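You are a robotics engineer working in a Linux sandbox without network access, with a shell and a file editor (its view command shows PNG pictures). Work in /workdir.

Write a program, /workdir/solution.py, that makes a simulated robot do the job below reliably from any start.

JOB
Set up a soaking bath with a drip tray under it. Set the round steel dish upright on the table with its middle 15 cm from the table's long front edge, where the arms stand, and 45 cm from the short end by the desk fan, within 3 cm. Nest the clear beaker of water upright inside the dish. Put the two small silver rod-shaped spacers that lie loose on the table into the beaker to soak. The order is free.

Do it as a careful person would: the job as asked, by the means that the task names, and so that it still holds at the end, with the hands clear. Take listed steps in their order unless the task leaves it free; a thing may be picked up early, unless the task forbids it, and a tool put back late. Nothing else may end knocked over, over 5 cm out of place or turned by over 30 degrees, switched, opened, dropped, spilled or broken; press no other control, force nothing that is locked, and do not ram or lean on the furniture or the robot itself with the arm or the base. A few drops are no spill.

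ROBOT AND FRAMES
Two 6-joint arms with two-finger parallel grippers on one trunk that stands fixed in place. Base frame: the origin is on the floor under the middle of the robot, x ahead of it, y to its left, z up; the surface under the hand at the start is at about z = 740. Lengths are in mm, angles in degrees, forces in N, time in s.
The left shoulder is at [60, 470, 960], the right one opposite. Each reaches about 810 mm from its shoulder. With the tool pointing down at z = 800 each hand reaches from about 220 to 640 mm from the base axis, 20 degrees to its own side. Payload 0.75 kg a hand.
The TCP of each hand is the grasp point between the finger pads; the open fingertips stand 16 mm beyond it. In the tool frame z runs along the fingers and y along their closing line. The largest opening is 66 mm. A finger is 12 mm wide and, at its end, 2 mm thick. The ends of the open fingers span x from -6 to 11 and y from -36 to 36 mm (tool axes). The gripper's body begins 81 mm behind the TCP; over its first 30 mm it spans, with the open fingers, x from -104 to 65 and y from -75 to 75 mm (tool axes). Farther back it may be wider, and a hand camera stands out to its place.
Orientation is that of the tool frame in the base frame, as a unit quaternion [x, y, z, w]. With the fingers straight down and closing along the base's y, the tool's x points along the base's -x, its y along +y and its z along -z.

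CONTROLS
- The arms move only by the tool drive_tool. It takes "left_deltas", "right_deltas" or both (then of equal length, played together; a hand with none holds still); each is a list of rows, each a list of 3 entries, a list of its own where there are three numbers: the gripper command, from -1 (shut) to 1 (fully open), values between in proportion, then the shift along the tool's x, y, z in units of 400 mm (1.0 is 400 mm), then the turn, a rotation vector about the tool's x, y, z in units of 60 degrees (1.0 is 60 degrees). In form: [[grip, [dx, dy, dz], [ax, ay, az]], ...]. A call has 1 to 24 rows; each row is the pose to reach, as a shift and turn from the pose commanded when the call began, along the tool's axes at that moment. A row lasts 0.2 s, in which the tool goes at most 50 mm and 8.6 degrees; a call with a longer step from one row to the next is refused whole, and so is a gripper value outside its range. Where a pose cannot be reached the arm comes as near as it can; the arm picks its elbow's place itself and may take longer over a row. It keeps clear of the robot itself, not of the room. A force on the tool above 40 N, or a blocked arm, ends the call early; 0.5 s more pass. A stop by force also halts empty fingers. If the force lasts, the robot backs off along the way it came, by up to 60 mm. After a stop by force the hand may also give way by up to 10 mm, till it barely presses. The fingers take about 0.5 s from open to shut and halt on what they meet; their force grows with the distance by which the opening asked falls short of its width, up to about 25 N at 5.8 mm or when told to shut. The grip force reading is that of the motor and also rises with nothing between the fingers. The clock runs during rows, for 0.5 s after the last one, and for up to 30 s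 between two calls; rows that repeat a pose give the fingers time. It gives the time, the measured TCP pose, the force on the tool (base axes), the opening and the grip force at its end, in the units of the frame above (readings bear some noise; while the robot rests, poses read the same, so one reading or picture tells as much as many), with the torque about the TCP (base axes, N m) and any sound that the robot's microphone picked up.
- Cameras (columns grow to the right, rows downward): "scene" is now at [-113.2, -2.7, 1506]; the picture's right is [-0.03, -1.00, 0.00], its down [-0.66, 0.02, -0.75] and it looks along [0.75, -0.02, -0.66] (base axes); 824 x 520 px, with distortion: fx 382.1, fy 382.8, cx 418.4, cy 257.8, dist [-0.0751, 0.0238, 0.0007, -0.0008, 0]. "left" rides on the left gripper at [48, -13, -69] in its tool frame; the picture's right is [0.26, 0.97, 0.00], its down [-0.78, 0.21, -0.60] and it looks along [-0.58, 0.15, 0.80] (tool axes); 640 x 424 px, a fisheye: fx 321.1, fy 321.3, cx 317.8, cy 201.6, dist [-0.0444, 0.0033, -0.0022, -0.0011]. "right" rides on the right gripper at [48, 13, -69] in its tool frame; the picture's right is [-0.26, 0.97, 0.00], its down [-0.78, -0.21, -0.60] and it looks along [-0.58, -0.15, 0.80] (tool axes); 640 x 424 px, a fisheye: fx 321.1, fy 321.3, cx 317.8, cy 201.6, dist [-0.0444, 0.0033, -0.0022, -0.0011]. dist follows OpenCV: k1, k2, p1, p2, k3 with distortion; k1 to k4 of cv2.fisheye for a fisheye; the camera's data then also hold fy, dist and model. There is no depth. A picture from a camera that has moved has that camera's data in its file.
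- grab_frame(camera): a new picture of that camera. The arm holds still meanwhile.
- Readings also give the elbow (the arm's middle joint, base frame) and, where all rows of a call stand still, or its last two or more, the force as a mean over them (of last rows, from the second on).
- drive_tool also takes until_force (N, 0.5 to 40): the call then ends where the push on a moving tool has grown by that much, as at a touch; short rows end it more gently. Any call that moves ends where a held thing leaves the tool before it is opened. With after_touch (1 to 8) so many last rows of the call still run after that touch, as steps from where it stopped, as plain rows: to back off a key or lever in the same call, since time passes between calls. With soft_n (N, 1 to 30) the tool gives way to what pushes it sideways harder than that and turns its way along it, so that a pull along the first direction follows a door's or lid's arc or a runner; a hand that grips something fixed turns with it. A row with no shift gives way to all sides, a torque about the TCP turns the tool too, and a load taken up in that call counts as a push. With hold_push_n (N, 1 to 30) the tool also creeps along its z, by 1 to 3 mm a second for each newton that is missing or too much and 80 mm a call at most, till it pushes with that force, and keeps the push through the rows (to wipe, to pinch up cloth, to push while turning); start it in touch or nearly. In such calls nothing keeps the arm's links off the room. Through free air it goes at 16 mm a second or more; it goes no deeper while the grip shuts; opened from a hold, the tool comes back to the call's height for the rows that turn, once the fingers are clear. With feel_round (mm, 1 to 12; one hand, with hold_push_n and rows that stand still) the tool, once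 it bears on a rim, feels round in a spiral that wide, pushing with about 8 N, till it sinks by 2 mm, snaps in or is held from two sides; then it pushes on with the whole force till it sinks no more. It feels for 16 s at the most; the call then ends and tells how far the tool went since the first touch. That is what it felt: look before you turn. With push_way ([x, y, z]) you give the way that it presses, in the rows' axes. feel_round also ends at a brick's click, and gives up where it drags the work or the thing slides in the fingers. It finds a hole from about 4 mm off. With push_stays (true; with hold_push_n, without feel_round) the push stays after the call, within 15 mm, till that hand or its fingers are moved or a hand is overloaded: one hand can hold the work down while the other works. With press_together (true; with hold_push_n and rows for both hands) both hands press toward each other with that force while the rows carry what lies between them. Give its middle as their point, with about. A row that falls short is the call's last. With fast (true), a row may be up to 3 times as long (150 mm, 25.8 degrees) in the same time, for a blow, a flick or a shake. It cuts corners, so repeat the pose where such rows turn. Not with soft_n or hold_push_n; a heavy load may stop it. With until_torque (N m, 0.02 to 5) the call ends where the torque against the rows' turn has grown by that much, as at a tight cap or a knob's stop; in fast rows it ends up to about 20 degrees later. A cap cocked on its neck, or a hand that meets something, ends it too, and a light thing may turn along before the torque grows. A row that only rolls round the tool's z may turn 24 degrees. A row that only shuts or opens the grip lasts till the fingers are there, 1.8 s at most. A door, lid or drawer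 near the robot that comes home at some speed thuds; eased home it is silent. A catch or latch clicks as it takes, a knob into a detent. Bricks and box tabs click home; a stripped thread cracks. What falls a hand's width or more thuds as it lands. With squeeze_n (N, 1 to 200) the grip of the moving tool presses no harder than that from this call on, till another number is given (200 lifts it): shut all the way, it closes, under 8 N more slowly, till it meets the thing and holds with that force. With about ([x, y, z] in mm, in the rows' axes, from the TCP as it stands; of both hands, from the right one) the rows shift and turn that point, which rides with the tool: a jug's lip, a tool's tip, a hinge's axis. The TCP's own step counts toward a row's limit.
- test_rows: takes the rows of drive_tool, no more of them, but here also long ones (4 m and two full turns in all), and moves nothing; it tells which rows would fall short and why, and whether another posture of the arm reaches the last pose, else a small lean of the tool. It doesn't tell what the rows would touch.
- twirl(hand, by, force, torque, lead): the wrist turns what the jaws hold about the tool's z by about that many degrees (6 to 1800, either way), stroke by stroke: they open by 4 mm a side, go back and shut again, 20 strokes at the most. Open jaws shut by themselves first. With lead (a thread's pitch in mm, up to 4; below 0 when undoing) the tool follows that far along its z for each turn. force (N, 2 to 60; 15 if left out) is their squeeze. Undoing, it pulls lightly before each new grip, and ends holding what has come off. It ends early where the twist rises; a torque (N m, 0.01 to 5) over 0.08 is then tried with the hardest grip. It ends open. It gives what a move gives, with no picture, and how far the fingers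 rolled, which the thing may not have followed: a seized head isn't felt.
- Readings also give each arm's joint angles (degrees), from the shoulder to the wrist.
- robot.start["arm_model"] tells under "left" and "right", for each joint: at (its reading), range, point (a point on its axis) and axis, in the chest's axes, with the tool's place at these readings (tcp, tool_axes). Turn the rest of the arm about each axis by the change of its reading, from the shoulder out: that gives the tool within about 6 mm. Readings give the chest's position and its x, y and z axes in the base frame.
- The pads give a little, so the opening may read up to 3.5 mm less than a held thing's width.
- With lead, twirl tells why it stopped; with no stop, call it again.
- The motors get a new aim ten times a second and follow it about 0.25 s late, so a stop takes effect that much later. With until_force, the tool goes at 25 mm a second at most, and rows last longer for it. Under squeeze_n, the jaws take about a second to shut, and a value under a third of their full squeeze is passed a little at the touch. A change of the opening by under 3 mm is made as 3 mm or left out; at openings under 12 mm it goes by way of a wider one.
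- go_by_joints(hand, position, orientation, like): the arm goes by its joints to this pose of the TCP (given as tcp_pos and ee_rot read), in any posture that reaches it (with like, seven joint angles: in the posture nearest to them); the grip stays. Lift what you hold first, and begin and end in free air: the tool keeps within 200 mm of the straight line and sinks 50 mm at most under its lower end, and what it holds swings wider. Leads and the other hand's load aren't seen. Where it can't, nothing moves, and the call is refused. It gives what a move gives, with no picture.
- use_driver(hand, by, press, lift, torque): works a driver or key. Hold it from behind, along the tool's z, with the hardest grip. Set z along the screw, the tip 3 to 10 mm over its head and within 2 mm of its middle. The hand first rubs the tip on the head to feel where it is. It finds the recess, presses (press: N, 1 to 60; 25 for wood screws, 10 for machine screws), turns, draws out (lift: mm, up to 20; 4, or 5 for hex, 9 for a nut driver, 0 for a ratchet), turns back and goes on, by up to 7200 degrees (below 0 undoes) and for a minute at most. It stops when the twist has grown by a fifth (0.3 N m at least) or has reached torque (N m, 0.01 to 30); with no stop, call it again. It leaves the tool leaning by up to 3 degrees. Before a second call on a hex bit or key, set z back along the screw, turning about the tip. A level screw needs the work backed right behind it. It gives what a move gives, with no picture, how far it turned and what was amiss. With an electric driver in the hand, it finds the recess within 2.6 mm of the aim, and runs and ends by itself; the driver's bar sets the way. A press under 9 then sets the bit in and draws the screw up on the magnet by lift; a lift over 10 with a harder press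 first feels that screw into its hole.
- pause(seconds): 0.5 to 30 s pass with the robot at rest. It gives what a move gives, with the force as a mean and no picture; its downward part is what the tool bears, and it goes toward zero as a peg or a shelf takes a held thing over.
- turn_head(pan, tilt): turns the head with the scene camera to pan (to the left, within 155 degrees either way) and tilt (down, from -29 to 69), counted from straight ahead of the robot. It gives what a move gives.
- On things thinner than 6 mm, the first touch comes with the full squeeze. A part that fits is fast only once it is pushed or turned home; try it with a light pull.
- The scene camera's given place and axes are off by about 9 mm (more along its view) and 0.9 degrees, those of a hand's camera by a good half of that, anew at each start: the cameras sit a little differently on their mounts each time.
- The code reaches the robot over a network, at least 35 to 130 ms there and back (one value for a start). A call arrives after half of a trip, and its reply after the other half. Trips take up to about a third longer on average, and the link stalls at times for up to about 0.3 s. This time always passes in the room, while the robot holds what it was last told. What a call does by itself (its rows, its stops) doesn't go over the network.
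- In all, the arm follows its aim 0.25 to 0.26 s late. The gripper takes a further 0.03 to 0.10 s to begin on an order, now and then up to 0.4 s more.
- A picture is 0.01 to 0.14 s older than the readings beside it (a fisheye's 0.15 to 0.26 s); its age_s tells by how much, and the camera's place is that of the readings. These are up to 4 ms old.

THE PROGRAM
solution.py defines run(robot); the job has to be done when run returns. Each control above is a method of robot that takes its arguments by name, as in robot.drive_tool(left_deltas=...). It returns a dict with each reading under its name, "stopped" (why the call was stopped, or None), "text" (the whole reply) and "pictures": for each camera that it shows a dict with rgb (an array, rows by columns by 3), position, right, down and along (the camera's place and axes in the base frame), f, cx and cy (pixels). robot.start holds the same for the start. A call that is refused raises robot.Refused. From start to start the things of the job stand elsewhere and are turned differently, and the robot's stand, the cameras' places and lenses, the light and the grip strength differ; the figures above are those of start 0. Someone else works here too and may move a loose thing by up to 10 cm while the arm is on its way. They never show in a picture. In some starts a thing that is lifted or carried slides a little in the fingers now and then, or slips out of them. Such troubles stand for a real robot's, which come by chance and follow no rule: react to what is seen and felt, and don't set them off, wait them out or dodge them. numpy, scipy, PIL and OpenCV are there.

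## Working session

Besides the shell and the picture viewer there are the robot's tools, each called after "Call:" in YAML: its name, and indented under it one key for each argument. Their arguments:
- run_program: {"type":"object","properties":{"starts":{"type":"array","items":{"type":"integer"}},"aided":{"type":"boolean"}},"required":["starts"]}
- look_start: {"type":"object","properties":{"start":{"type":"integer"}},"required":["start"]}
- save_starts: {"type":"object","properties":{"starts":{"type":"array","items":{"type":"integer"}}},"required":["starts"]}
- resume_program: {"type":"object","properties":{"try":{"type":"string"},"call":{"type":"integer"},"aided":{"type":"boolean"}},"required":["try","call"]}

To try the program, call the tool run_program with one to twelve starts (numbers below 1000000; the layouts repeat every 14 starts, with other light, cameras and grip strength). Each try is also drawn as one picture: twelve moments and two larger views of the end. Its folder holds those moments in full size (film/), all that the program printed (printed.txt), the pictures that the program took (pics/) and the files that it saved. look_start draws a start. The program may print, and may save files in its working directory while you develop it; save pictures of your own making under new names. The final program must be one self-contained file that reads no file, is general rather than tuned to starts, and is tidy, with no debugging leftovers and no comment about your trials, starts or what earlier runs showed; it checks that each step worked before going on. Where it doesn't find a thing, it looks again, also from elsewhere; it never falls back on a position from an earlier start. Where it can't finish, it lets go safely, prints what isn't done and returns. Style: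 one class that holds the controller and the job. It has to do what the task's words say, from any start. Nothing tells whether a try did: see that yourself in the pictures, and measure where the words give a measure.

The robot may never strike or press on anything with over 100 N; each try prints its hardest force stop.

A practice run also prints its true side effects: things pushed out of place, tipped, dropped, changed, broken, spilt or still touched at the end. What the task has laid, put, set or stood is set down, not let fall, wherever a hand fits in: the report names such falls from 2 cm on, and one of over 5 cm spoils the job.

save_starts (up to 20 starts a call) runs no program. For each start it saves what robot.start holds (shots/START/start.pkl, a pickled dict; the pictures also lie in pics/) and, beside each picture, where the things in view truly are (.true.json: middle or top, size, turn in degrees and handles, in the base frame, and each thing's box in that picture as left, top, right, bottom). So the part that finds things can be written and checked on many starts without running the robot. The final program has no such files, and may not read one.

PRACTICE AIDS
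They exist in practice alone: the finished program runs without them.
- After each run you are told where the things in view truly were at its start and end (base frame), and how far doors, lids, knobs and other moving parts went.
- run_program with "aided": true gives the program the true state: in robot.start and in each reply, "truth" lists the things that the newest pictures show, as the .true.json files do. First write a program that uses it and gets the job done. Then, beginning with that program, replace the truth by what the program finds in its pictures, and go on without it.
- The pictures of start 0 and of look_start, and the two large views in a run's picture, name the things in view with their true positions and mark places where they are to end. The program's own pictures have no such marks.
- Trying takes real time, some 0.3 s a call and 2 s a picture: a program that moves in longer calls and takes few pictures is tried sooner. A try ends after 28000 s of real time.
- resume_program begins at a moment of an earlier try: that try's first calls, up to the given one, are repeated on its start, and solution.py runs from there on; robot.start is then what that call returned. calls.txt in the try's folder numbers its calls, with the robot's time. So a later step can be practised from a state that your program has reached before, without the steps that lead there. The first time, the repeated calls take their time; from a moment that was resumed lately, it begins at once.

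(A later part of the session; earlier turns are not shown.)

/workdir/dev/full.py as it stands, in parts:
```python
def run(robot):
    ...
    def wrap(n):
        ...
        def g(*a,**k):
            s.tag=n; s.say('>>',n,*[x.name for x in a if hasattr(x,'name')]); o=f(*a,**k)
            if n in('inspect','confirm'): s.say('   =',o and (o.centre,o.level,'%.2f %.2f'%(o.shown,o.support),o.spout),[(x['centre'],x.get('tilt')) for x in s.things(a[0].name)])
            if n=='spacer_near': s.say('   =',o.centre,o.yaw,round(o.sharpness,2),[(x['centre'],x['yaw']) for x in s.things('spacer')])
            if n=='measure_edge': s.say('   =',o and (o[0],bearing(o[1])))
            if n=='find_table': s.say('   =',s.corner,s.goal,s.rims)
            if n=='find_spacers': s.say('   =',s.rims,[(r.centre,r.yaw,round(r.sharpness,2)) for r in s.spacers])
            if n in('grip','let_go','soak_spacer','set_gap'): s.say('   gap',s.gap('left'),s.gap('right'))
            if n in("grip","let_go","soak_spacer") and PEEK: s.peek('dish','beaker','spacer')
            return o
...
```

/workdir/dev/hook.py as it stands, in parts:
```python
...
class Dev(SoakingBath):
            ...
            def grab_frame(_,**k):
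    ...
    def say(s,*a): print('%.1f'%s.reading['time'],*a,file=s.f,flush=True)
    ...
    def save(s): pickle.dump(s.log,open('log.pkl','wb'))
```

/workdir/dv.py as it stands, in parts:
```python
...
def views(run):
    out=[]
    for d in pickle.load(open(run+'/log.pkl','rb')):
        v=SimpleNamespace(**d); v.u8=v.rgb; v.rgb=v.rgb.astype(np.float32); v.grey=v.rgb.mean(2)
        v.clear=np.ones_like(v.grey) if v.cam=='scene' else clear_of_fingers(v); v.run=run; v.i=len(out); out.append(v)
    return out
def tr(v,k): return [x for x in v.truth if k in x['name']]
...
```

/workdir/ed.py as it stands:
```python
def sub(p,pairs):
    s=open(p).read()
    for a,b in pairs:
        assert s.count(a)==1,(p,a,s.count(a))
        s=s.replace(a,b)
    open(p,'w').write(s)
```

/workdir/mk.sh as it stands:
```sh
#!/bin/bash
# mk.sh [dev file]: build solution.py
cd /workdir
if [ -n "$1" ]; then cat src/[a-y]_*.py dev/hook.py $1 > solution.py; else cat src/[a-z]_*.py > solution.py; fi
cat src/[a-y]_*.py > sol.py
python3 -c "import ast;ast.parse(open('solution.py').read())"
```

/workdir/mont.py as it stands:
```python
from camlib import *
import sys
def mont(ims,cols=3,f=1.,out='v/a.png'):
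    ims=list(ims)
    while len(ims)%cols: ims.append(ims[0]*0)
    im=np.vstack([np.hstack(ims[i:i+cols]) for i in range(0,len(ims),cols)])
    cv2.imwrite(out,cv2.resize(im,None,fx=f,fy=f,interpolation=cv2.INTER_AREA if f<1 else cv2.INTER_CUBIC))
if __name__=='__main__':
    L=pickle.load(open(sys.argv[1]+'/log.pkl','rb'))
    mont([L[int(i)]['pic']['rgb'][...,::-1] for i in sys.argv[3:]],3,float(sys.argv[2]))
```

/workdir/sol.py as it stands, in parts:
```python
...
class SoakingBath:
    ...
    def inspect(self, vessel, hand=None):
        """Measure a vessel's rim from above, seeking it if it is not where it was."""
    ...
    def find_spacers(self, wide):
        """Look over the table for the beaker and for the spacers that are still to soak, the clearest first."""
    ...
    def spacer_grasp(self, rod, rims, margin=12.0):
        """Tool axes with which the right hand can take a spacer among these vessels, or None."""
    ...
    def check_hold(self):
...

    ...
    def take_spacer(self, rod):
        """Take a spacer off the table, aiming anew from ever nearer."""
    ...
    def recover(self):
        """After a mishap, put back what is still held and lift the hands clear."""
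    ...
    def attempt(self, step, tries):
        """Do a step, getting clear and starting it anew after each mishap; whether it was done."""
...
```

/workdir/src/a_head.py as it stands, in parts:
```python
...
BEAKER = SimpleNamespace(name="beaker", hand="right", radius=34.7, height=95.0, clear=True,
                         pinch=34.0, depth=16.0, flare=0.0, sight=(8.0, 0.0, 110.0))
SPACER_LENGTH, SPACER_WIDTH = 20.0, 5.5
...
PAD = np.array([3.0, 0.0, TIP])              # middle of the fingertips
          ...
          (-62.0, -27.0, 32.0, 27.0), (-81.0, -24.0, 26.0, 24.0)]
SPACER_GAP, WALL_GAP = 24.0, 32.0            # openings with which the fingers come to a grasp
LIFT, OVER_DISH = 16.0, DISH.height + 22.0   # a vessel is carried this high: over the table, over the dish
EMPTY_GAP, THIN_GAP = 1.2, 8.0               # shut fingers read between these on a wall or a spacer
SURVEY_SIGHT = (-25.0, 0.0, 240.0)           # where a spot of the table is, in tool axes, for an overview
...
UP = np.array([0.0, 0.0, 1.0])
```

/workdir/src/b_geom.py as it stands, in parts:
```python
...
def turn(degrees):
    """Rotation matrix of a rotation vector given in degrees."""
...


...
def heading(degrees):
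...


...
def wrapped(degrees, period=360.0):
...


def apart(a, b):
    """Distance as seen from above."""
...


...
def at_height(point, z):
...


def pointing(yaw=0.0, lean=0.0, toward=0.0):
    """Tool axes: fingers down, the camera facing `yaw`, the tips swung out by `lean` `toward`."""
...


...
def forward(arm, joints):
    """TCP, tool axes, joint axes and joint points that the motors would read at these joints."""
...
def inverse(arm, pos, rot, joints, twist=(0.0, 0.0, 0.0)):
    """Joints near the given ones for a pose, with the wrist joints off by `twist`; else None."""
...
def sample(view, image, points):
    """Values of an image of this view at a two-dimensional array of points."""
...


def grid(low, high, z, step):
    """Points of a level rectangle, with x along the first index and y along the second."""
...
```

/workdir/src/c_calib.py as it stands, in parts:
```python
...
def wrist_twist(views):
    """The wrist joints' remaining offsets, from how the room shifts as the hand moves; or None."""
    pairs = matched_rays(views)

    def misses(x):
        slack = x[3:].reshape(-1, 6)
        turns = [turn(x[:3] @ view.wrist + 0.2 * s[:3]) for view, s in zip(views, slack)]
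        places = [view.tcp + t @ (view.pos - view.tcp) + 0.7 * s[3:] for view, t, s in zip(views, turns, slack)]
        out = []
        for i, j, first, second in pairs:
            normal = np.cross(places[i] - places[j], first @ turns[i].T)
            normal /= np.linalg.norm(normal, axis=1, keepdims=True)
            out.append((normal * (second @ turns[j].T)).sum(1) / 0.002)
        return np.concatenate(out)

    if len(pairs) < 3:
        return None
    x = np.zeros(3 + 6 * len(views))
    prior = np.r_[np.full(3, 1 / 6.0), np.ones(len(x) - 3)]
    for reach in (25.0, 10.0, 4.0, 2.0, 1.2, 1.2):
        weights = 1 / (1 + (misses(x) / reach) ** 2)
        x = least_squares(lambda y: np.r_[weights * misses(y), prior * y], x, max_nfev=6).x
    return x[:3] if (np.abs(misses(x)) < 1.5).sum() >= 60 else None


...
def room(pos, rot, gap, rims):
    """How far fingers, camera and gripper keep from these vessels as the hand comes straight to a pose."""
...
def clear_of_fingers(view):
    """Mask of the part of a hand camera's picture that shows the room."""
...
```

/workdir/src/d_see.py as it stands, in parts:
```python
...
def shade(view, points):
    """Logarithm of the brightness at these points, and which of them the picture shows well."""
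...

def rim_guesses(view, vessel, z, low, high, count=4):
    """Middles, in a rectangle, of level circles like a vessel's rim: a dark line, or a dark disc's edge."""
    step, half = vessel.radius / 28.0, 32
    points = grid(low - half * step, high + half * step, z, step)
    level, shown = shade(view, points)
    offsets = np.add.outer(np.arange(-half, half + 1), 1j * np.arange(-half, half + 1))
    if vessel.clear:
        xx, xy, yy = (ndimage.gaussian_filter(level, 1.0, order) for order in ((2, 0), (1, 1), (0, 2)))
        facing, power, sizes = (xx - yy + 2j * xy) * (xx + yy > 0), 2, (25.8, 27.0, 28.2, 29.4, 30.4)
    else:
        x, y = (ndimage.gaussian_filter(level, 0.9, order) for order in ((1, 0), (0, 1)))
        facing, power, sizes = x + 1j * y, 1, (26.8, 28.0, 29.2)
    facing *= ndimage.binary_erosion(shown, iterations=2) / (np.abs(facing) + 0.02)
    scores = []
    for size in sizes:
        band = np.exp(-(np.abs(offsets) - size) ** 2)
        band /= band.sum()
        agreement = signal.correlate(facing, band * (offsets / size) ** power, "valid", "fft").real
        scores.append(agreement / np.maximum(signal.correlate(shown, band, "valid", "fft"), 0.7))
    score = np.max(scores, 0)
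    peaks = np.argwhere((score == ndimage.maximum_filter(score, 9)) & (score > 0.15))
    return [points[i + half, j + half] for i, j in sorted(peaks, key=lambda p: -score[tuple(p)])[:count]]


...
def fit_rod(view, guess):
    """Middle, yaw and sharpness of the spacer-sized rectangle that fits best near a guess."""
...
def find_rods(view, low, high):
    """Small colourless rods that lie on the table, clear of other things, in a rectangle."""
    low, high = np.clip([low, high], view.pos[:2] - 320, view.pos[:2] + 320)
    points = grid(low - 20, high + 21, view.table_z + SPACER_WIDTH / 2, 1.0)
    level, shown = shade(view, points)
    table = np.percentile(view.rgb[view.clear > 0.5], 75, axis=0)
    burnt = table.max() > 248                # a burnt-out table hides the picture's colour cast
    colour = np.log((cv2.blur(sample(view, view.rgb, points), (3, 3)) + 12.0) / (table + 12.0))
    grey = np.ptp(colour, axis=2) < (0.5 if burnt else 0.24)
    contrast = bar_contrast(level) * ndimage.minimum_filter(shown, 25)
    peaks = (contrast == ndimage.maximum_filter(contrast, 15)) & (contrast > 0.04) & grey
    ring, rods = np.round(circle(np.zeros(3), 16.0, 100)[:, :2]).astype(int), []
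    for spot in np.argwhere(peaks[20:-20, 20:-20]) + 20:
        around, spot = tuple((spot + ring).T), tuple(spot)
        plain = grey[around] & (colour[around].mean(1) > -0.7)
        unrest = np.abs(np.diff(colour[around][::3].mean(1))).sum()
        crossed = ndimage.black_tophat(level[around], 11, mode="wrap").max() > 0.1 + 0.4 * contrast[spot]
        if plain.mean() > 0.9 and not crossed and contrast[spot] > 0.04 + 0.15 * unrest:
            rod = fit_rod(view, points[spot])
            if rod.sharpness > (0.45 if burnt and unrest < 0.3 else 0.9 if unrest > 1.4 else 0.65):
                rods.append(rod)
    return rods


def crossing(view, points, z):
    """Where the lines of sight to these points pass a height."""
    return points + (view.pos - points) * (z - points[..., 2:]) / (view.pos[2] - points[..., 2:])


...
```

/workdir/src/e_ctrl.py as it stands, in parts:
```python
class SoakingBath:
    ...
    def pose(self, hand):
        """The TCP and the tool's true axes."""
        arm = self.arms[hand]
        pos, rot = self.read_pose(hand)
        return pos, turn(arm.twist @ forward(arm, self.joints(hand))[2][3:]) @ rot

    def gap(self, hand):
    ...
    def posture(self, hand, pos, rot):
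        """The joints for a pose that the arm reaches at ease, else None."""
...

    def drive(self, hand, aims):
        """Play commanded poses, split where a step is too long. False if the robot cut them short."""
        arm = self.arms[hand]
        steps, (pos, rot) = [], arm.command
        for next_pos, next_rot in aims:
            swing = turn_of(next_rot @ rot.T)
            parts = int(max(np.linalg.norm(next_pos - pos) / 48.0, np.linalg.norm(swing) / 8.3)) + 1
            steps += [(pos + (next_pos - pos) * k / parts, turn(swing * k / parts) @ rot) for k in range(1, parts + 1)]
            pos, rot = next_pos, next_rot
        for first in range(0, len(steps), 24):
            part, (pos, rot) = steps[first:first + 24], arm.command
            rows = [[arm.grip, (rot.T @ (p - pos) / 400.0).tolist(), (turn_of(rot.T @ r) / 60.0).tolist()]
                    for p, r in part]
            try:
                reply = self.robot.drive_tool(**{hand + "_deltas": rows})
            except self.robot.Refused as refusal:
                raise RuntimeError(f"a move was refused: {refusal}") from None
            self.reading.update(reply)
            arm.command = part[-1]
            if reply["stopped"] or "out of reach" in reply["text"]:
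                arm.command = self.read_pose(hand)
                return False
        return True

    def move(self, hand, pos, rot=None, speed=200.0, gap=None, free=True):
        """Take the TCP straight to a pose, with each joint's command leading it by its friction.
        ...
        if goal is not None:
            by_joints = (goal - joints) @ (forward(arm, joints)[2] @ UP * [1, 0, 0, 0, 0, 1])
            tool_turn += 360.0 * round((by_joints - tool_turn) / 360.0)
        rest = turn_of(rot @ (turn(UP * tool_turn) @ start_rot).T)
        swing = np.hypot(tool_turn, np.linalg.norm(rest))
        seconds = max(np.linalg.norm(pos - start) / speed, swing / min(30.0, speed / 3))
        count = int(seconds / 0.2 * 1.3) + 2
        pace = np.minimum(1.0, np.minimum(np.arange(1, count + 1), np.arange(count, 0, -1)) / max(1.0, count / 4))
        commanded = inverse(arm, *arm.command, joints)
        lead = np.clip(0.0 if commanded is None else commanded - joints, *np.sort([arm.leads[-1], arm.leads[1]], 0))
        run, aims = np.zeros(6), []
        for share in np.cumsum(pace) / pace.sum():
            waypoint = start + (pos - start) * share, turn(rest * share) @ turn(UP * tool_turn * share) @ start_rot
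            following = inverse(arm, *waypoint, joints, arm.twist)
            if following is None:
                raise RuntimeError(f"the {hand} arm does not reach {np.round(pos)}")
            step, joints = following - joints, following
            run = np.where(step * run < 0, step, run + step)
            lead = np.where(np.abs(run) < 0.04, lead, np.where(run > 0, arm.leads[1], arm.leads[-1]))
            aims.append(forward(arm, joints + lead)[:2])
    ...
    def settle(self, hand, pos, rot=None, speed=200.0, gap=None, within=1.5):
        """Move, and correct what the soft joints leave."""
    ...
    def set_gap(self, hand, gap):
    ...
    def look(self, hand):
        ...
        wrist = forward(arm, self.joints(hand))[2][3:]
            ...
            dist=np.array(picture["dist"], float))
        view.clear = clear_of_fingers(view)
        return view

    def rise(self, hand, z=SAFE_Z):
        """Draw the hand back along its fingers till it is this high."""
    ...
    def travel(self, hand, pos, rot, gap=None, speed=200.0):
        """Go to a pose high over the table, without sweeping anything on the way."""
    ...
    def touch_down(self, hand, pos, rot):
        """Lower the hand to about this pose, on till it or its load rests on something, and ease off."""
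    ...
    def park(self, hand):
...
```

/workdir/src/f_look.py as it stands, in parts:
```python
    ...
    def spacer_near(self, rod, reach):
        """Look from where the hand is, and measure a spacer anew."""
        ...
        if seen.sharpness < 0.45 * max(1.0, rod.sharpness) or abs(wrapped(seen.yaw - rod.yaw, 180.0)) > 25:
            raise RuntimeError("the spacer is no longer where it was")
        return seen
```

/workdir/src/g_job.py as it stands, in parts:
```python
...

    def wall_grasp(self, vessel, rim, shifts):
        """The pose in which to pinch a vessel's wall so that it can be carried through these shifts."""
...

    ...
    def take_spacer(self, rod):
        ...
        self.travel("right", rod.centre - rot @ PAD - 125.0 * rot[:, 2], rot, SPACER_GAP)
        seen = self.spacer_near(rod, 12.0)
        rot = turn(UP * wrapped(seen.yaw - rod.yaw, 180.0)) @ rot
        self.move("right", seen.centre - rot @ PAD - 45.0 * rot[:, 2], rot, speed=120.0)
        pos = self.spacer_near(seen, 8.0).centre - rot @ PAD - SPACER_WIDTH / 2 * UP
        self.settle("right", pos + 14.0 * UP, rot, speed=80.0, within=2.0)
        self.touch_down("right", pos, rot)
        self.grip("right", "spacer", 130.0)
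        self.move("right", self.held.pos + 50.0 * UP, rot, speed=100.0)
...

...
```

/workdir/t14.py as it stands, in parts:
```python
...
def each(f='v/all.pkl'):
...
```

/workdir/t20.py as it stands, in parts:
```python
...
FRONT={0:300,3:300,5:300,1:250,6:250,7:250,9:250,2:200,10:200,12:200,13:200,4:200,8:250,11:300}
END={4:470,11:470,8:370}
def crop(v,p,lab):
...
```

```bash
cd /workdir && python3 - <<'E'
from ed import sub
sub('src/c_calib.py',[('''    for reach in (25.0, 10.0, 4.0, 2.0, 1.2, 1.2):
        weights = 1 / (1 + (misses(x) / reach) ** 2)
''','''    for reach in (25.0, 16.0, 10.0, 6.0, 4.0, 2.5, 1.7, 1.2, 1.2, 1.2, 1.2, 1.2):
        weights = 1.2 / (reach + misses(x) ** 2 / reach)
'''),('''    return x[:3] if (np.abs(misses(x)) < 1.5).sum() >= 60 else None''',
'''    return x[:3] if (np.abs(misses(x)) < 1.5).sum() >= 60 and np.abs(x[3:]).max() < 3.0 else None''')])
sub('src/d_see.py',[('''def rim_guesses(''','''def tint(view, points):
    """Logarithm of the brightness at these points over the table's, and which of them are colourless."""
    colour = np.log((cv2.blur(sample(view, view.rgb, points), (3, 3)) + 12.0) / (view.table_rgb + 12.0))
    return colour.mean(2), np.ptp(colour, axis=2) < (0.5 if is_burnt(view) else 0.24)


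def is_burnt(view):
    """Whether the table is overexposed, which hides the picture's colour cast."""
    return view.table_rgb.max() > 248


def rim_guesses('''),
('''    table = np.percentile(view.rgb[view.clear > 0.5], 75, axis=0)
    burnt = table.max() > 248                # a burnt-out table hides the picture's colour cast
    colour = np.log((cv2.blur(sample(view, view.rgb, points), (3, 3)) + 12.0) / (table + 12.0))
    grey = np.ptp(colour, axis=2) < (0.5 if burnt else 0.24)
''','''    light, grey = tint(view, points)
'''),
('''        plain = grey[around] & (colour[around].mean(1) > -0.7)
        unrest = np.abs(np.diff(colour[around][::3].mean(1))).sum()
''','''        plain = grey[around] & (light[around] > -0.7)
        unrest = np.abs(np.diff(light[around][::3])).sum()
'''),('(0.45 if burnt and','(0.45 if is_burnt(view) and'),
('''def crossing(''','''def crowded_sides(view, rod):
    """The sides of a spacer, 1 for its left and -1 for its right, on which a finger would meet another thing."""
    sides = []
    for side in (1, -1):
        points = rod.centre + (grid((-13, 8), (14, 26), 0.0, 1.0) * [1, side, 1]) @ turn(UP * rod.yaw).T
        light, grey = tint(view, points)
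        if (shade(view, points)[1] & ~(grey & (light > -0.7))).sum() > 12:
            sides.append(side)
    return sides


def crossing(''')])
sub('src/e_ctrl.py',[('''        view.clear = clear_of_fingers(view)
''','''        view.clear = clear_of_fingers(view)
        view.table_rgb = np.percentile(rgb[view.clear > 0.5], 75, axis=0)
'''),('''        commanded = inverse(arm, *arm.command, joints)
        lead = np.clip(0.0 if commanded is None else commanded - joints, *np.sort([arm.leads[-1], arm.leads[1]], 0))
        run, aims = np.zeros(6), []
''','''        lead, run, aims = self.lead(hand), np.zeros(6), []
'''),('''    def drive(self, hand, aims):''','''    def lead(self, hand, share=1.0):
        """How far each joint's command leads it now, cut to this share of the joint's friction."""
        arm, joints = self.arms[hand], self.joints(hand)
        commanded = inverse(arm, *arm.command, joints)
        middle, half = (arm.leads[1] + arm.leads[-1]) / 2, share * np.abs(arm.leads[1] - arm.leads[-1]) / 2
        return np.clip(0.0 if commanded is None else commanded - joints, middle - half, middle + half)

    def drive(self, hand, aims):'''),
('''        arm = self.arms[hand]
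        slack = self.joints(hand) + (arm.leads[1] + arm.leads[-1]) / 2
        self.drive(hand, [forward(arm, slack)[:2]] * 2)
''','''        self.drive(hand, [forward(self.arms[hand], self.joints(hand) + self.lead(hand, 0.6))[:2]] * 2)
''')])
sub('src/f_look.py',[('''            raise RuntimeError("the spacer is no longer where it was")
''','''            raise RuntimeError("the spacer is no longer where it was")
        seen.crowded = crowded_sides(view, seen)
''')])
sub('src/g_job.py',[('''    def wall_grasp(self''','''    def lean_away(self, rod, rot):
        """These tool axes, leant off a thing beside the spacer if the arm and the vessels allow that."""
        if len(rod.crowded) == 1:
            lean = np.degrees(np.arcsin(rot[:, 2] @ heading(rod.yaw + 90)))
            leant = turn(heading(rod.yaw) * (11.0 * rod.crowded[0] - lean)) @ rot
            pos = rod.centre - leant @ PAD
            if self.posture("right", pos, leant) is not None and room(pos, leant, NARROW_GAP, self.rims) > 4:
                return leant
        return rot

    def wall_grasp(self'''),
('''        seen = self.spacer_near(rod, 12.0)
        rot = turn(UP * wrapped(seen.yaw - rod.yaw, 180.0)) @ rot
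        self.move("right", seen.centre - rot @ PAD - 45.0 * rot[:, 2], rot, speed=120.0)
        pos = self.spacer_near(seen, 8.0).centre - rot @ PAD - SPACER_WIDTH / 2 * UP
        self.settle("right", pos + 14.0 * UP, rot, speed=80.0, within=2.0)
        self.touch_down("right", pos, rot)
''','''        seen = self.spacer_near(rod, 20.0)
        rot = self.lean_away(seen, turn(UP * wrapped(seen.yaw - rod.yaw, 180.0)) @ rot)
        self.move("right", seen.centre - rot @ PAD - 45.0 * rot[:, 2], rot, speed=120.0)
        pos = self.spacer_near(seen, 10.0).centre - rot @ PAD - 1.5 * sum(seen.crowded) * heading(seen.yaw + 90)
        self.settle("right", pos + 12.0 * UP, rot, 80.0, NARROW_GAP if seen.crowded else SPACER_GAP, within=2.0)
        if self.pose("right")[0][2] > pos[2] + 17:
            raise RuntimeError("the fingers met something beside the spacer")
        self.touch_down("right", pos + 2.0 * UP, rot)
''')])
sub('src/a_head.py',[('''SPACER_GAP, WALL_GAP = 24.0, 32.0            # openings with which the fingers come to a grasp
''','''SPACER_GAP, WALL_GAP = 24.0, 32.0            # openings with which the fingers come to a grasp
NARROW_GAP = 16.0                            # and to a spacer that lies close to another thing
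''')])
sub('dv.py',[("v.run=run;","v.table_rgb=np.percentile(v.rgb[v.clear>0.5],75,axis=0); v.run=run;")])
sub('dev/full.py',[("round(o.sharpness,2),[(x['centre'],x['yaw'])","round(o.sharpness,2),o.crowded,[(x['centre'],x['yaw'])")])
E
./mk.sh dev/full.py; awk 'length>120{print FILENAME": "FNR": "length}' src/*.py; cat t20.py; ls dev
```

```text
from dv import *
from t14 import each
import sys,time
FRONT={0:300,3:300,5:300,1:250,6:250,7:250,9:250,2:200,10:200,12:200,13:200,4:200,8:250,11:300}
END={4:470,11:470,8:370}
def crop(v,p,lab):
    im=sample(v,v.u8,grid(p[:2]-40,p[:2]+41,743,.5)[:160,:160])[::-1,::-1,::-1].copy()
    cv2.putText(im,f'{lab} {v.run[7:]} {v.i}',(2,12),0,.4,(0,0,255),1); return im
def evaluate(fn,f='v/right.pkl',show=True,tol=22):
    hit=tot=0; miss=[]; fp=[]; per={}; T=[]
    for v in each(f):
        k=int(v.run.split('start')[1])%14; c=np.array([FRONT[k],END.get(k,420.)])
        lo,hi=c-[0,1050],c+[340,-10]
        rods=fn(v,lo,hi)
        sp=[np.array(x['centre']) for x in tr(v,'spacer')]
        bk=[np.array(x['centre']) for x in tr(v,'beaker')]
        def hid(p): return any(off_path(b,p,crossing(v,p,835.))<42 for b in bk)
        for p in sp:
            if p[2]>745 or hid(p) or not shade(v,grid(p[:2]-17,p[:2]+17,743,2.))[1].all(): continue
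            near=[r for r in rods if apart(r.centre,p)<tol]; ok=bool(near); tot+=1; hit+=ok
            per.setdefault((v.run[5:],tuple(p[:2])),[]).append(ok)
            if not ok: miss.append((crop(v,p,'M'),))
            else: T.append(near[0].sharpness)
        for r in rods:
            if not any(apart(r.centre,p)<tol for p in sp) and not hid(r.centre): fp.append((crop(v,r.centre,'F%.2f'%r.sharpness),))
    print('recall',hit,tot,'fp',len(fp),'true sharp',np.round(np.percentile(T,[0,5,50]),2).tolist(),'worst',sorted([(sum(x),len(x),k[0]) for k,x in per.items() if sum(x)<.7*len(x)])[:10])
    if show:
        ims=[m[0] for m in miss[:30]+fp[:30]]
        if ims: mont(ims,10,1)
if __name__=='__main__':
    t=time.time(); evaluate(find_rods); print(time.time()-t)
base.py
e1.py
e2.py
e3.py
e4.py
e5.py
full.py
hook.py
```

```bash
cd /workdir && cat > dev/near.py <<'E'
def run(robot):
    s=Dev(robot)
    def sp():
        s.robot.grab_frame(camera='scene'); a=list(s.now); s.robot.grab_frame(camera='right'); a+=s.now
        return {x['name']+str(np.round(x.get('centre',[0]))):(x.get('centre'),x.get('yaw')) for x in a if any(k in x['name'] for k in('spacer','orange cell t','green'))}
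    S=np.array([x for x in robot.start['truth'] if 'strip' in x['name']][0]['top'],float)
    s.attempt(s.prepare,3); s.park('left')
    def fetch(target=None):
        s.tag='find_spacers'; s.find_spacers(False); s.inspect(BEAKER); s.tag='take'
        rod=min(s.spacers,key=lambda r:apart(r.centre,target)) if target is not None else max(s.spacers,key=lambda r:apart(r.centre,s.rims['beaker']))
        if target is not None and apart(rod.centre,target)>35: raise RuntimeError('not detected')
        s.take_spacer(rod)
    s.attempt(lambda:fetch() or True,4)
    for name,off,yaw,side in[('tester13',(132,-85),90,-1),('tester15',(130,-100),72,-1),('tester end',(124,-80),0,0),('tester side',(168,-28),0,-1),('cell',(127,-185),90,-1),('board',(136,50),90,-1),('tester11',(134,-70),90,-1)]:
        if not s.held: break
        t=at_height(S+[*off,0],743)
        rod=SimpleNamespace(centre=t,yaw=yaw,crowded=[side] if side else [])
        rot=s.spacer_grasp(rod,s.rims)
        if rot is None: print(name,'no room'); continue
        rot=s.lean_away(rod,rot); pos=t-rot@PAD
        try:
            s.travel('right',pos+130*UP,rot); s.settle('right',pos+14*UP,rot,within=1.); s.check_hold()
            h=[v for k,v in sp().items() if 'spacer' in k and v[0][2]>747]
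            if h: pos=pos+at_height(t-h[0][0],0); s.settle('right',pos+10*UP,rot,within=1.)
            s.touch_down('right',pos+2*UP,rot); s.set_gap('right',12.); s.held=None; s.rise('right')
        except RuntimeError as e: print(name,'placing',e); s.recover()
        a=sp(); near=min([v for k,v in a.items() if 'spacer' in k],key=lambda v:apart(v[0],t),default=(t,0))
        s.say('PLACED',name); print(name,'aim',t[:2],'true',near,end=' ')
        ok=s.attempt(lambda:fetch(np.array(near[0])) or True,2); print('ok',ok,'gap',s.gap('right'),'t',s.reading['time'])
        if not ok: s.attempt(lambda:fetch() or True,3)
    s.save()
E
./mk.sh dev/near.py; timeout 500 python3 t20.py
```

```text
Traceback (most recent call last):
  File "/workdir/t20.py", line 31, in <module>
    t=time.time(); evaluate(find_rods); print(time.time()-t)
                   ~~~~~~~~^^^^^^^^^^^
  File "/workdir/t20.py", line 14, in evaluate
    rods=fn(v,lo,hi)
  File "/workdir/sol.py", line 377, in find_rods
    light, grey = tint(view, points)
                  ~~~~^^^^^^^^^^^^^^
  File "/workdir/sol.py", line 262, in tint
    colour = np.log((cv2.blur(sample(view, view.rgb, points), (3, 3)) + 12.0) / (view.table_rgb + 12.0))
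                                                                                 ^^^^^^^^^^^^^^
AttributeError: 'types.SimpleNamespace' object has no attribute 'table_rgb'. Did you mean: 'table_z'?
```

Call:
run_program:
  starts: [2,6]
  aided: true

```text
start 2: the program ran to its end; ended at 216 s after 152 calls; force stops 0; side effects: none; picture: runs/015_start2/film.png
truly, at the start (base frame, mm): steel parts dish middle [350.0, 150.0, 761.0], turned -90.0 degrees; table front strip top [335.0, -170.0, 740.0], turned -90.0 degrees; lab beaker middle [381.0, -277.0, 787.0], turned -110.0 degrees; 20 mm steel spacer middle [309.0, -211.0, 743.0], turned -92.0 degrees; 20 mm steel spacer middle [353.0, -127.0, 743.0], turned 74.0 degrees; soldering iron middle [581.0, 50.0, 778.0], turned -90.0 degrees; sponge middle [530.0, 155.0, 756.0]; kitchen scale tare button middle [475.0, 245.0, 759.0], slid to -0.0 (shut 0.0, open 2.0); soldering iron cord middle [542.0, -13.0, 748.0]; soldering iron rest middle [568.0, 50.0, 761.0], turned -90.0 degrees; cell tester button middle [506.0, -250.0, 763.0], slid to -0.0 (shut 0.0, open 2.0); green practice board middle [510.0, -120.0, 744.0], turned -84.0 degrees; green rechargeable cell middle [483.0, -355.0, 747.0], turned -95.0 degrees; orange cell tester middle [535.0, -250.0, 754.0], turned -90.0 degrees; blue rechargeable cell middle [525.0, -358.0, 747.0], turned -91.0 degrees; blue memory card middle [490.0, -440.0, 741.0], turned -98.0 degrees
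truly, at the end (base frame, mm): steel parts dish middle [350.0, 150.0, 761.0], turned -90.0 degrees; table front strip top [335.0, -170.0, 740.0], turned -90.0 degrees; lab beaker middle [381.0, -277.0, 787.0], turned -110.0 degrees; 20 mm steel spacer middle [309.0, -211.0, 743.0], turned -92.0 degrees; 20 mm steel spacer middle [504.0, -198.0, 743.0], turned 0.0 degrees; cell tester button middle [506.0, -250.0, 763.0], slid to -0.0 (shut 0.0, open 2.0); green rechargeable cell middle [483.0, -355.0, 747.0], turned -95.0 degrees; orange cell tester middle [535.0, -250.0, 754.0], turned -90.0 degrees; blue rechargeable cell middle [525.0, -358.0, 747.0], turned -91.0 degrees; orange rechargeable cell middle [559.0, -361.0, 747.0], turned -87.0 degrees; blue memory card middle [490.0, -440.0, 741.0], turned -98.0 degrees; green practice board middle [510.0, -120.0, 744.0], turned -84.0 degrees; purple rechargeable cell middle [601.0, -364.0, 747.0], turned -83.0 degrees; black memory card middle [550.0, -440.0, 741.0], turned -84.0 degrees; kitchen scale tare button middle [475.0, 245.0, 759.0], slid to -0.0 (shut 0.0, open 2.0); card writer button middle [692.0, -310.0, 771.0], slid to -0.0 (shut 0.0, open 2.0)
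truly, parts that move: kitchen scale tare button slides from 0 (shut) to 2 (open) mm: -0 at the start, -0 to -0 on the way, -0 at the end; cell tester button slides from 0 (shut) to 2 (open) mm: -0 at the start, -0 to -0 on the way, -0 at the end; desk fan vanes turns from 0 (shut) to 180 (open) degrees: 0 at the start, 0 to 0 on the way, 0 at the end; soldering heat dial turns from 0 (shut) to 200 (open) degrees: 0 at the start, 0 to 0 on the way, 0 at the end; card writer button slides from 0 (shut) to 2 (open) mm: -0 at the start, -0 to -0 on the way, -0 at the end; soldering station switch slides from 0 (shut) to 14 (open) mm: 0 at the start, 0 to 0 on the way, 0 at the end; cell charger lid turns from 0 (shut) to 110 (open) degrees: -0 at the start, -0 to -0 on the way, -0 at the end
tester13 no room
tester15 no room
tester end no room
tester side aim [ 503. -198.] true ([504.0, -198.0, 743.0], 0.0) Mishap: not detected.
Mishap: not detected.
ok False gap 66.0 t 157.4
Mishap: the hand has no room at a spacer.
Mishap: the hand has no room at a spacer.
Mishap: the hand has no room at a spacer.

start 6: the program ran to its end; ended at 288 s after 209 calls; force stops 0; side effects: stock was dropped, not set down; picture: runs/015_start6/film.png
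truly, at the start (base frame, mm): steel parts dish middle [381.0, 143.0, 761.0], turned -80.0 degrees; table front strip top [385.0, -170.0, 740.0], turned -90.0 degrees; lab beaker middle [293.0, -244.0, 787.0], turned 91.0 degrees; 20 mm steel spacer middle [362.0, -144.0, 743.0], turned -120.0 degrees; 20 mm steel spacer middle [486.0, -214.0, 743.0], turned 161.0 degrees; kitchen scale tare button middle [525.0, 245.0, 759.0], slid to -0.0 (shut 0.0, open 2.0); soldering iron middle [631.0, 50.0, 778.0], turned -90.0 degrees; sponge middle [580.0, 155.0, 756.0]; soldering iron cord middle [592.0, -13.0, 748.0]; soldering iron rest middle [618.0, 50.0, 761.0], turned -90.0 degrees; cell tester button middle [556.0, -250.0, 763.0], slid to -0.0 (shut 0.0, open 2.0); green practice board middle [560.0, -120.0, 744.0], turned -84.0 degrees; green rechargeable cell middle [533.0, -355.0, 747.0], turned -95.0 degrees; orange cell tester middle [585.0, -250.0, 754.0], turned -90.0 degrees; kitchen scale middle [611.0, 300.0, 749.0], turned -90.0 degrees; blue rechargeable cell middle [575.0, -358.0, 747.0], turned -91.0 degrees
truly, at the end (base frame, mm): steel parts dish middle [381.0, 143.0, 761.0], turned -80.0 degrees; table front strip top [385.0, -170.0, 740.0], turned -90.0 degrees; lab beaker middle [293.0, -244.0, 787.0], turned 91.0 degrees; 20 mm steel spacer middle [4.0, -221.0, 49.0], turned 85.0 degrees; 20 mm steel spacer middle [520.0, -253.0, 743.0], turned -91.0 degrees; cell tester button middle [558.0, -250.0, 763.0], slid to -0.0 (shut 0.0, open 2.0); green rechargeable cell middle [533.0, -355.0, 747.0], turned -95.0 degrees; orange cell tester middle [587.0, -250.0, 754.0], turned -90.0 degrees; green practice board middle [560.0, -120.0,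 744.0], turned -84.0 degrees; blue rechargeable cell middle [575.0, -358.0, 747.0], turned -91.0 degrees; blue memory card middle [540.0, -440.0, 741.0], turned -98.0 degrees; kitchen scale tare button middle [525.0, 245.0, 759.0], slid to -0.0 (shut 0.0, open 2.0); orange rechargeable cell middle [609.0, -361.0, 747.0], turned -87.0 degrees; black memory card middle [600.0, -440.0, 741.0], turned -84.0 degrees; soldering iron cord middle [592.0, -13.0, 748.0]; purple rechargeable cell middle [651.0, -364.0, 747.0], turned -83.0 degrees
truly, parts that move: kitchen scale tare button slides from 0 (shut) to 2 (open) mm: -0 at the start, -0 to -0 on the way, -0 at the end; cell tester button slides from 0 (shut) to 2 (open) mm: -0 at the start, -0 to -0 on the way, -0 at the end; desk fan vanes turns from 0 (shut) to 180 (open) degrees: 0 at the start, 0 to 0 on the way, 0 at the end; soldering heat dial turns from 0 (shut) to 200 (open) degrees: 0 at the start, 0 to 0 on the way, 0 at the end; soldering station switch slides from 0 (shut) to 14 (open) mm: 0 at the start, 0 to 0 on the way, 0 at the end; card writer button slides from 0 (shut) to 2 (open) mm: -0 at the start, -0 to -0 on the way, -0 at the end; battery pack switch slides from 0 (shut) to 14 (open) mm: 0 at the start, 0 to 0 on the way, 0 at the end; cell charger lid turns from 0 (shut) to 110 (open) degrees: -0 at the start, -0 to -0 on the way, -0 at the end
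tester13 aim [ 517. -255.] true ([520.0, -253.0, 743.0], -91.0) Mishap: not detected.
Mishap: not detected.
ok False gap 65.5 t 150.6
tester15 placing stopped in row 4 (right hand): the held thing left the tool; the commanded pose is now the measured one
tester15 aim [ 515. -270.] true ([520.0, -253.0, 743.0], -91.0) Mishap: min() iterable argument is empty.
Mishap: min() iterable argument is empty.
ok False gap 65.8 t 232.7
Mishap: max() iterable argument is empty.
Mishap: max() iterable argument is empty.
Mishap: max() iterable argument is empty.
```

```bash
cd /workdir && grep -B7 -A3 "STOPPED" runs/015_start6/log.txt | sed 's/  */ /g' | cut -c1-170; python3 - <<'E'
from dv import *
from t20 import crop
ims=[]
for run,p,t0,t1 in(('runs/015_start2',(504,-198,743),105,135),('runs/015_start6',(520,-253,743),100,128)):
    V=views(run); p=np.array(p,float)
    for v in V:
        if v.cam=='right' and v.tag=='find_spacers' and any(apart(x['centre'],p)<3 for x in tr(v,'spacer')) and len(ims)<(8 if 't2' in run else 16):
            ims.append(crop(v,p,''))
mont(ims,8,1)
E
```

```text
179.0 r move [ 362. -142.7 760.8] err [ 0.7 -0.1 -0. ] [-0.2 -0.2 -0.1] gap 24.2 F [-8.6, -8.6, 5.4] 
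180.2 r move [ 362. -142.7 756.8] err [ 0.9 -0.3 1.8] [-0.1 -0.1 -0.2] gap 24.2 F [-4.5, -4.8, 7.0] 
181.4 r move [ 362. -142.7 752.8] err [ 0.9 -0.2 5.8] [-0.2 -0.2 0.1] gap 24.2 F [-5.0, -7.7, 14.8] 
183.8 set_gap right 0.0 -> 4.6 dt 1.4 [ 362. -142.4 758.4] [3.4, 5.3, 4.9]
185.6 r move [ 362.9 -142.9 808.6] err [ 0.5 -0.8 -3.3] [-0.2 0.2 -0. ] gap 4.6 F [1.3, 2.0, -8.5] 
187.6 r move [ 363.6 -143.4 888.7] err [-0.2 -1.6 -2.6] gap 4.6 F [-0.1, -0.2, -9.4] 
190.1 r move [ 513. -266.2 888.7] err [ 0.4 -0.3 -0. ] [-0. 0.2 -0. ] gap 4.6 F [-14.1, -7.3, 1.2] 
190.1 STOPPED take stopped in row 4 (right hand): the held thing left the tool; the commanded pose is now the measured one [0.3, -1.0, -0.1] [7.8, 2.8, 1.3] t 191.9
191.9 r move [ 513. -266.2 772.7] err [ 0.3 -0.1 40.1] [0.1 0.1 0.5] gap 0.0 F [7.8, 2.8, 1.3] stopped in row 4 (right hand): the held thing left the tool; the commanded 
193.9 r move [ 499.2 -261.9 890. ] err [-0.6 0.8 1.5] gap 0.0 F [6.2, 2.3, -6.6] 
193.9 PLACED tester15
```

View /workdir/v/a.png

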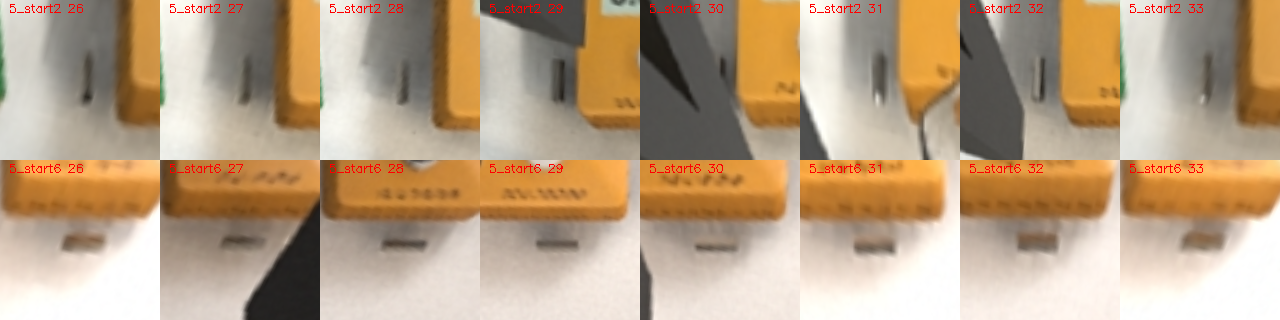

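```bash
cd /workdir && cat > dev/fall.py <<'E'
def run(robot):
    s=Dev(robot)
    def sp():
        s.robot.grab_frame(camera='scene'); a=list(s.now); s.robot.grab_frame(camera='right'); a+=s.now
        return [(np.array(x['centre']),x['yaw']) for x in a if 'spacer' in x['name']]
    s.attempt(s.prepare,3); s.park('left'); s.inspect(BEAKER)
    for h in(50,50,50,15,15,110,110,50):
        try:
            s.park('right'); c=[x for x in sp() if x[0][2]<745 and x[0][1]<0]
            c,yaw=max(c,key=lambda x:apart(x[0],s.rims['beaker']))
            s.take_spacer(SimpleNamespace(centre=c,yaw=wrapped(yaw,180),sharpness=1.))
            rot=pointing(); t=np.array([360,-110,740.+h])
            s.move('right',at_height(t,790)-rot@PAD,rot); s.settle('right',t-rot@PAD,rot); before=sp()
            s.set_gap('right',12.); s.held=None; s.robot.pause(seconds=2); s.rise('right'); s.park('right')
            print(h,'before',[b for b in before if b[0][2]>746][:1],'after',[a for a in sp() if all(apart(a[0],b[0])>1 or b[0][2]>746 for b in before)][:1])
        except Exception as e: print(h,e); s.recover()
E
./mk.sh dev/fall.py
```

```text
(no output)
```

Call:
run_program:
  starts: [2]
  aided: true

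```text
start 2: the program ran to its end; ended at 331 s after 258 calls; force stops 0; side effects: none; picture: runs/016_start2/film.png
truly, at the start (base frame, mm): steel parts dish middle [350.0, 150.0, 761.0], turned -90.0 degrees; table front strip top [335.0, -170.0, 740.0], turned -90.0 degrees; lab beaker middle [381.0, -277.0, 787.0], turned -110.0 degrees; 20 mm steel spacer middle [309.0, -211.0, 743.0], turned -92.0 degrees; 20 mm steel spacer middle [353.0, -127.0, 743.0], turned 74.0 degrees; soldering iron middle [581.0, 50.0, 778.0], turned -90.0 degrees; sponge middle [530.0, 155.0, 756.0]; kitchen scale tare button middle [475.0, 245.0, 759.0], slid to -0.0 (shut 0.0, open 2.0); soldering iron cord middle [542.0, -13.0, 748.0]; soldering iron rest middle [568.0, 50.0, 761.0], turned -90.0 degrees; cell tester button middle [506.0, -250.0, 763.0], slid to -0.0 (shut 0.0, open 2.0); green practice board middle [510.0, -120.0, 744.0], turned -84.0 degrees; green rechargeable cell middle [483.0, -355.0, 747.0], turned -95.0 degrees; orange cell tester middle [535.0, -250.0, 754.0], turned -90.0 degrees; blue rechargeable cell middle [525.0, -358.0, 747.0], turned -91.0 degrees; blue memory card middle [490.0, -440.0, 741.0], turned -98.0 degrees
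truly, at the end (base frame, mm): steel parts dish middle [350.0, 150.0, 761.0], turned -90.0 degrees; table front strip top [335.0, -170.0, 740.0], turned -90.0 degrees; lab beaker middle [381.0, -277.0, 787.0], turned -110.0 degrees; 20 mm steel spacer middle [309.0, -211.0, 743.0], turned -92.0 degrees; 20 mm steel spacer middle [356.0, -168.0, 743.0], turned 5.0 degrees; kitchen scale tare button middle [475.0, 245.0, 759.0], slid to -0.0 (shut 0.0, open 2.0); green rechargeable cell middle [483.0, -355.0, 747.0], turned -95.0 degrees; cell tester button middle [506.0, -250.0, 763.0], slid to -0.0 (shut 0.0, open 2.0); blue memory card middle [490.0, -440.0, 741.0], turned -98.0 degrees; blue rechargeable cell middle [525.0, -358.0, 747.0], turned -91.0 degrees; orange cell tester middle [535.0, -250.0, 754.0], turned -90.0 degrees; kitchen scale middle [561.0, 300.0, 749.0], turned -90.0 degrees; orange rechargeable cell middle [559.0, -361.0, 747.0], turned -87.0 degrees; sponge middle [530.0, 155.0, 756.0]; black memory card middle [550.0, -440.0, 741.0], turned -84.0 degrees; green practice board middle [510.0, -120.0, 744.0], turned -84.0 degrees
truly, parts that move: kitchen scale tare button slides from 0 (shut) to 2 (open) mm: -0 at the start, -0 to -0 on the way, -0 at the end; cell tester button slides from 0 (shut) to 2 (open) mm: -0 at the start, -0 to -0 on the way, -0 at the end; desk fan vanes turns from 0 (shut) to 180 (open) degrees: 0 at the start, 0 to 0 on the way, 0 at the end; soldering heat dial turns from 0 (shut) to 200 (open) degrees: 0 at the start, 0 to 0 on the way, 0 at the end; card writer button slides from 0 (shut) to 2 (open) mm: -0 at the start, -0 to -0 on the way, -0 at the end
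50 before [(array([ 357., -109.,  792.]), 0.0)] after [(array([ 358., -109.,  743.]), -1.0)]
50 before [(array([ 358., -108.,  791.]), 0.0)] after [(array([360., -96., 743.]), 46.0)]
50 before [(array([ 359., -110.,  791.]), 0.0)] after [(array([ 360., -112.,  743.]), 43.0)]
15 before [(array([ 358., -108.,  758.]), -1.0)] after [(array([ 357., -116.,  743.]), -1.0)]
15 before [(array([ 360., -110.,  754.]), -1.0)] after [(array([ 360., -111.,  743.]), 1.0)]
110 before [(array([ 361., -107.,  851.]), 0.0)] after [(array([ 361., -107.,  743.]), 1.0)]
110 before [(array([ 357., -112.,  849.]), 0.0)] after [(array([ 357., -113.,  743.]), -2.0)]
50 before [(array([ 357., -109.,  792.]), 0.0)] after [(array([ 356., -168.,  743.]), 5.0)]
```

```bash
cd /workdir && cat t14.py | head -20; ls -la v/*.pkl; sed -n '/^def find_rods/,/^def crowded/p' src/d_see.py
```

```text
from dv import *
import sys,collections,time
def each(f='v/all.pkl'):
    for d in pickle.load(open(f,'rb')):
        if d['tag']=='cal': continue
        v=SimpleNamespace(**d); v.rgb=v.u8.astype(np.float32); v.grey=v.rgb.mean(2); v.clear=clear_of_fingers(v)
        if not hasattr(v,'table_z'): v.table_z=740.
        yield v

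def line_guesses(view, radius, z, low, high, count=4):
    step, half = radius / 28.0, 32
    points = grid(low - half * step, high + half * step, z, step)
    level, shown = shade(view, points)
    xx, xy, yy = (ndimage.gaussian_filter(level, 1.0, order) for order in ((2, 0), (1, 1), (0, 2)))
    bend = xx - yy + 2j * xy
    bend *= (xx + yy > 0) * ndimage.binary_erosion(shown, iterations=2) / (np.abs(bend) + 0.02)
    offsets = np.add.outer(np.arange(-half, half + 1), 1j * np.arange(-half, half + 1))
    scores = []
    for size in (25.8,27.0, 28.2, 29.4):
        band = np.exp(-(np.abs(offsets) - size) ** 2)
-rw-r--r-- 1 agent agent 417532533 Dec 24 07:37 v/all.pkl
-rw-r--r-- 1 agent agent 182048822 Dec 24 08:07 v/cand.pkl
-rw-r--r-- 1 agent agent  28547115 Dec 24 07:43 v/inb.pkl
-rw-r--r-- 1 agent agent  14676935 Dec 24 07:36 v/nested.pkl
-rw-r--r-- 1 agent agent 239753072 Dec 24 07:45 v/right.pkl
-rw-r--r-- 1 agent agent    244875 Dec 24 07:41 v/rows.pkl
def find_rods(view, low, high):
    """Small colourless rods that lie on the table, clear of other things, in a rectangle."""
    low, high = np.clip([low, high], view.pos[:2] - 320, view.pos[:2] + 320)
    points = grid(low - 20, high + 21, view.table_z + SPACER_WIDTH / 2, 1.0)
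    level, shown = shade(view, points)
    light, grey = tint(view, points)
    contrast = bar_contrast(level) * ndimage.minimum_filter(shown, 25)
    peaks = (contrast == ndimage.maximum_filter(contrast, 15)) & (contrast > 0.04) & grey
    ring, rods = np.round(circle(np.zeros(3), 16.0, 100)[:, :2]).astype(int), []
    for spot in np.argwhere(peaks[20:-20, 20:-20]) + 20:
        around, spot = tuple((spot + ring).T), tuple(spot)
        plain = grey[around] & (light[around] > -0.7)
        unrest = np.abs(np.diff(light[around][::3])).sum()
        crossed = ndimage.black_tophat(level[around], 11, mode="wrap").max() > 0.1 + 0.4 * contrast[spot]
        if plain.mean() > 0.9 and not crossed and contrast[spot] > 0.04 + 0.15 * unrest:
            rod = fit_rod(view, points[spot])
            if rod.sharpness > (0.45 if is_burnt(view) and unrest < 0.3 else 0.9 if unrest > 1.4 else 0.65):
                rods.append(rod)
    return rods


def crowded_sides(view, rod):
```

```bash
cd /workdir && python3 - <<'E'
from ed import sub
sub('t14.py',[("        if not hasattr(v,'table_z')","        v.table_rgb=np.percentile(v.rgb[v.clear>0.5],75,axis=0)\n        if not hasattr(v,'table_z')")])
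sub('src/d_see.py',[('''    """Small colourless rods that lie on the table, clear of other things, in a rectangle."""''',
'''    """Small colourless rods in a rectangle of the table, with bare table on three sides at least."""'''),
('''        plain = grey[around] & (light[around] > -0.7)
        unrest = np.abs(np.diff(light[around][::3])).sum()
        crossed = ndimage.black_tophat(level[around], 11, mode="wrap").max() > 0.1 + 0.4 * contrast[spot]
        if plain.mean() > 0.9 and not crossed and contrast[spot] > 0.04 + 0.15 * unrest:
            rod = fit_rod(view, points[spot])
            if rod.sharpness > (0.45 if is_burnt(view) and unrest < 0.3 else 0.9 if unrest > 1.4 else 0.65):
                rods.append(rod)
''','''        plain = grey[around] & (light[around] > -0.7)
        free = ndimage.minimum_filter1d(ndimage.maximum_filter1d(plain, 9, mode="wrap"), 17, mode="wrap")
        if free.mean() < 0.55 or plain[free].mean() < 0.9:
            continue
        unrest = np.abs(np.diff(light[around][::3]))[free[3::3] & free[:-3:3]].sum() + 0.6 * (not free.all())
        crossed = ndimage.black_tophat(level[around], 11, mode="wrap")[free].max() > 0.1 + 0.4 * contrast[spot]
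        if not crossed and contrast[spot] > 0.04 + 0.15 * unrest:
            rod = fit_rod(view, points[spot])
            rod.clear = free.all()
            if rod.sharpness > (0.45 if is_burnt(view) and unrest < 0.3 else 0.9 if unrest > 1.4 else 0.65):
                rods.append(rod)
''')])
E
./mk.sh dev/full.py; cat > t34.py <<'E'
from dv import *
from t20 import crop,FRONT,END
from t14 import each
def allv():
    yield from each('v/right.pkl')
    for run in sorted(glob.glob('runs/01[345]_*')):
        for v in views(run):
            if v.cam=='right' and v.tag in('find_spacers','spacer_near','take'): yield v
ims=[];n=0
for v in allv():
    k=int(v.run.split('start')[1])%14; c=np.array([FRONT[k],END.get(k,420.)]); n+=1
    for r in find_rods(v,c-[0,1050],c+[340,-10]):
        if not r.clear: ims.append(crop(v,r.centre,'%.2f'%r.sharpness)[:120,20:140] if 0 else cv2.resize(crop(v,r.centre,'%.2f'%r.sharpness),(120,120)))
print(n,len(ims)); mont(ims[:120],12,1)
E
timeout 570 python3 t34.py
```

```text
(no output)
```

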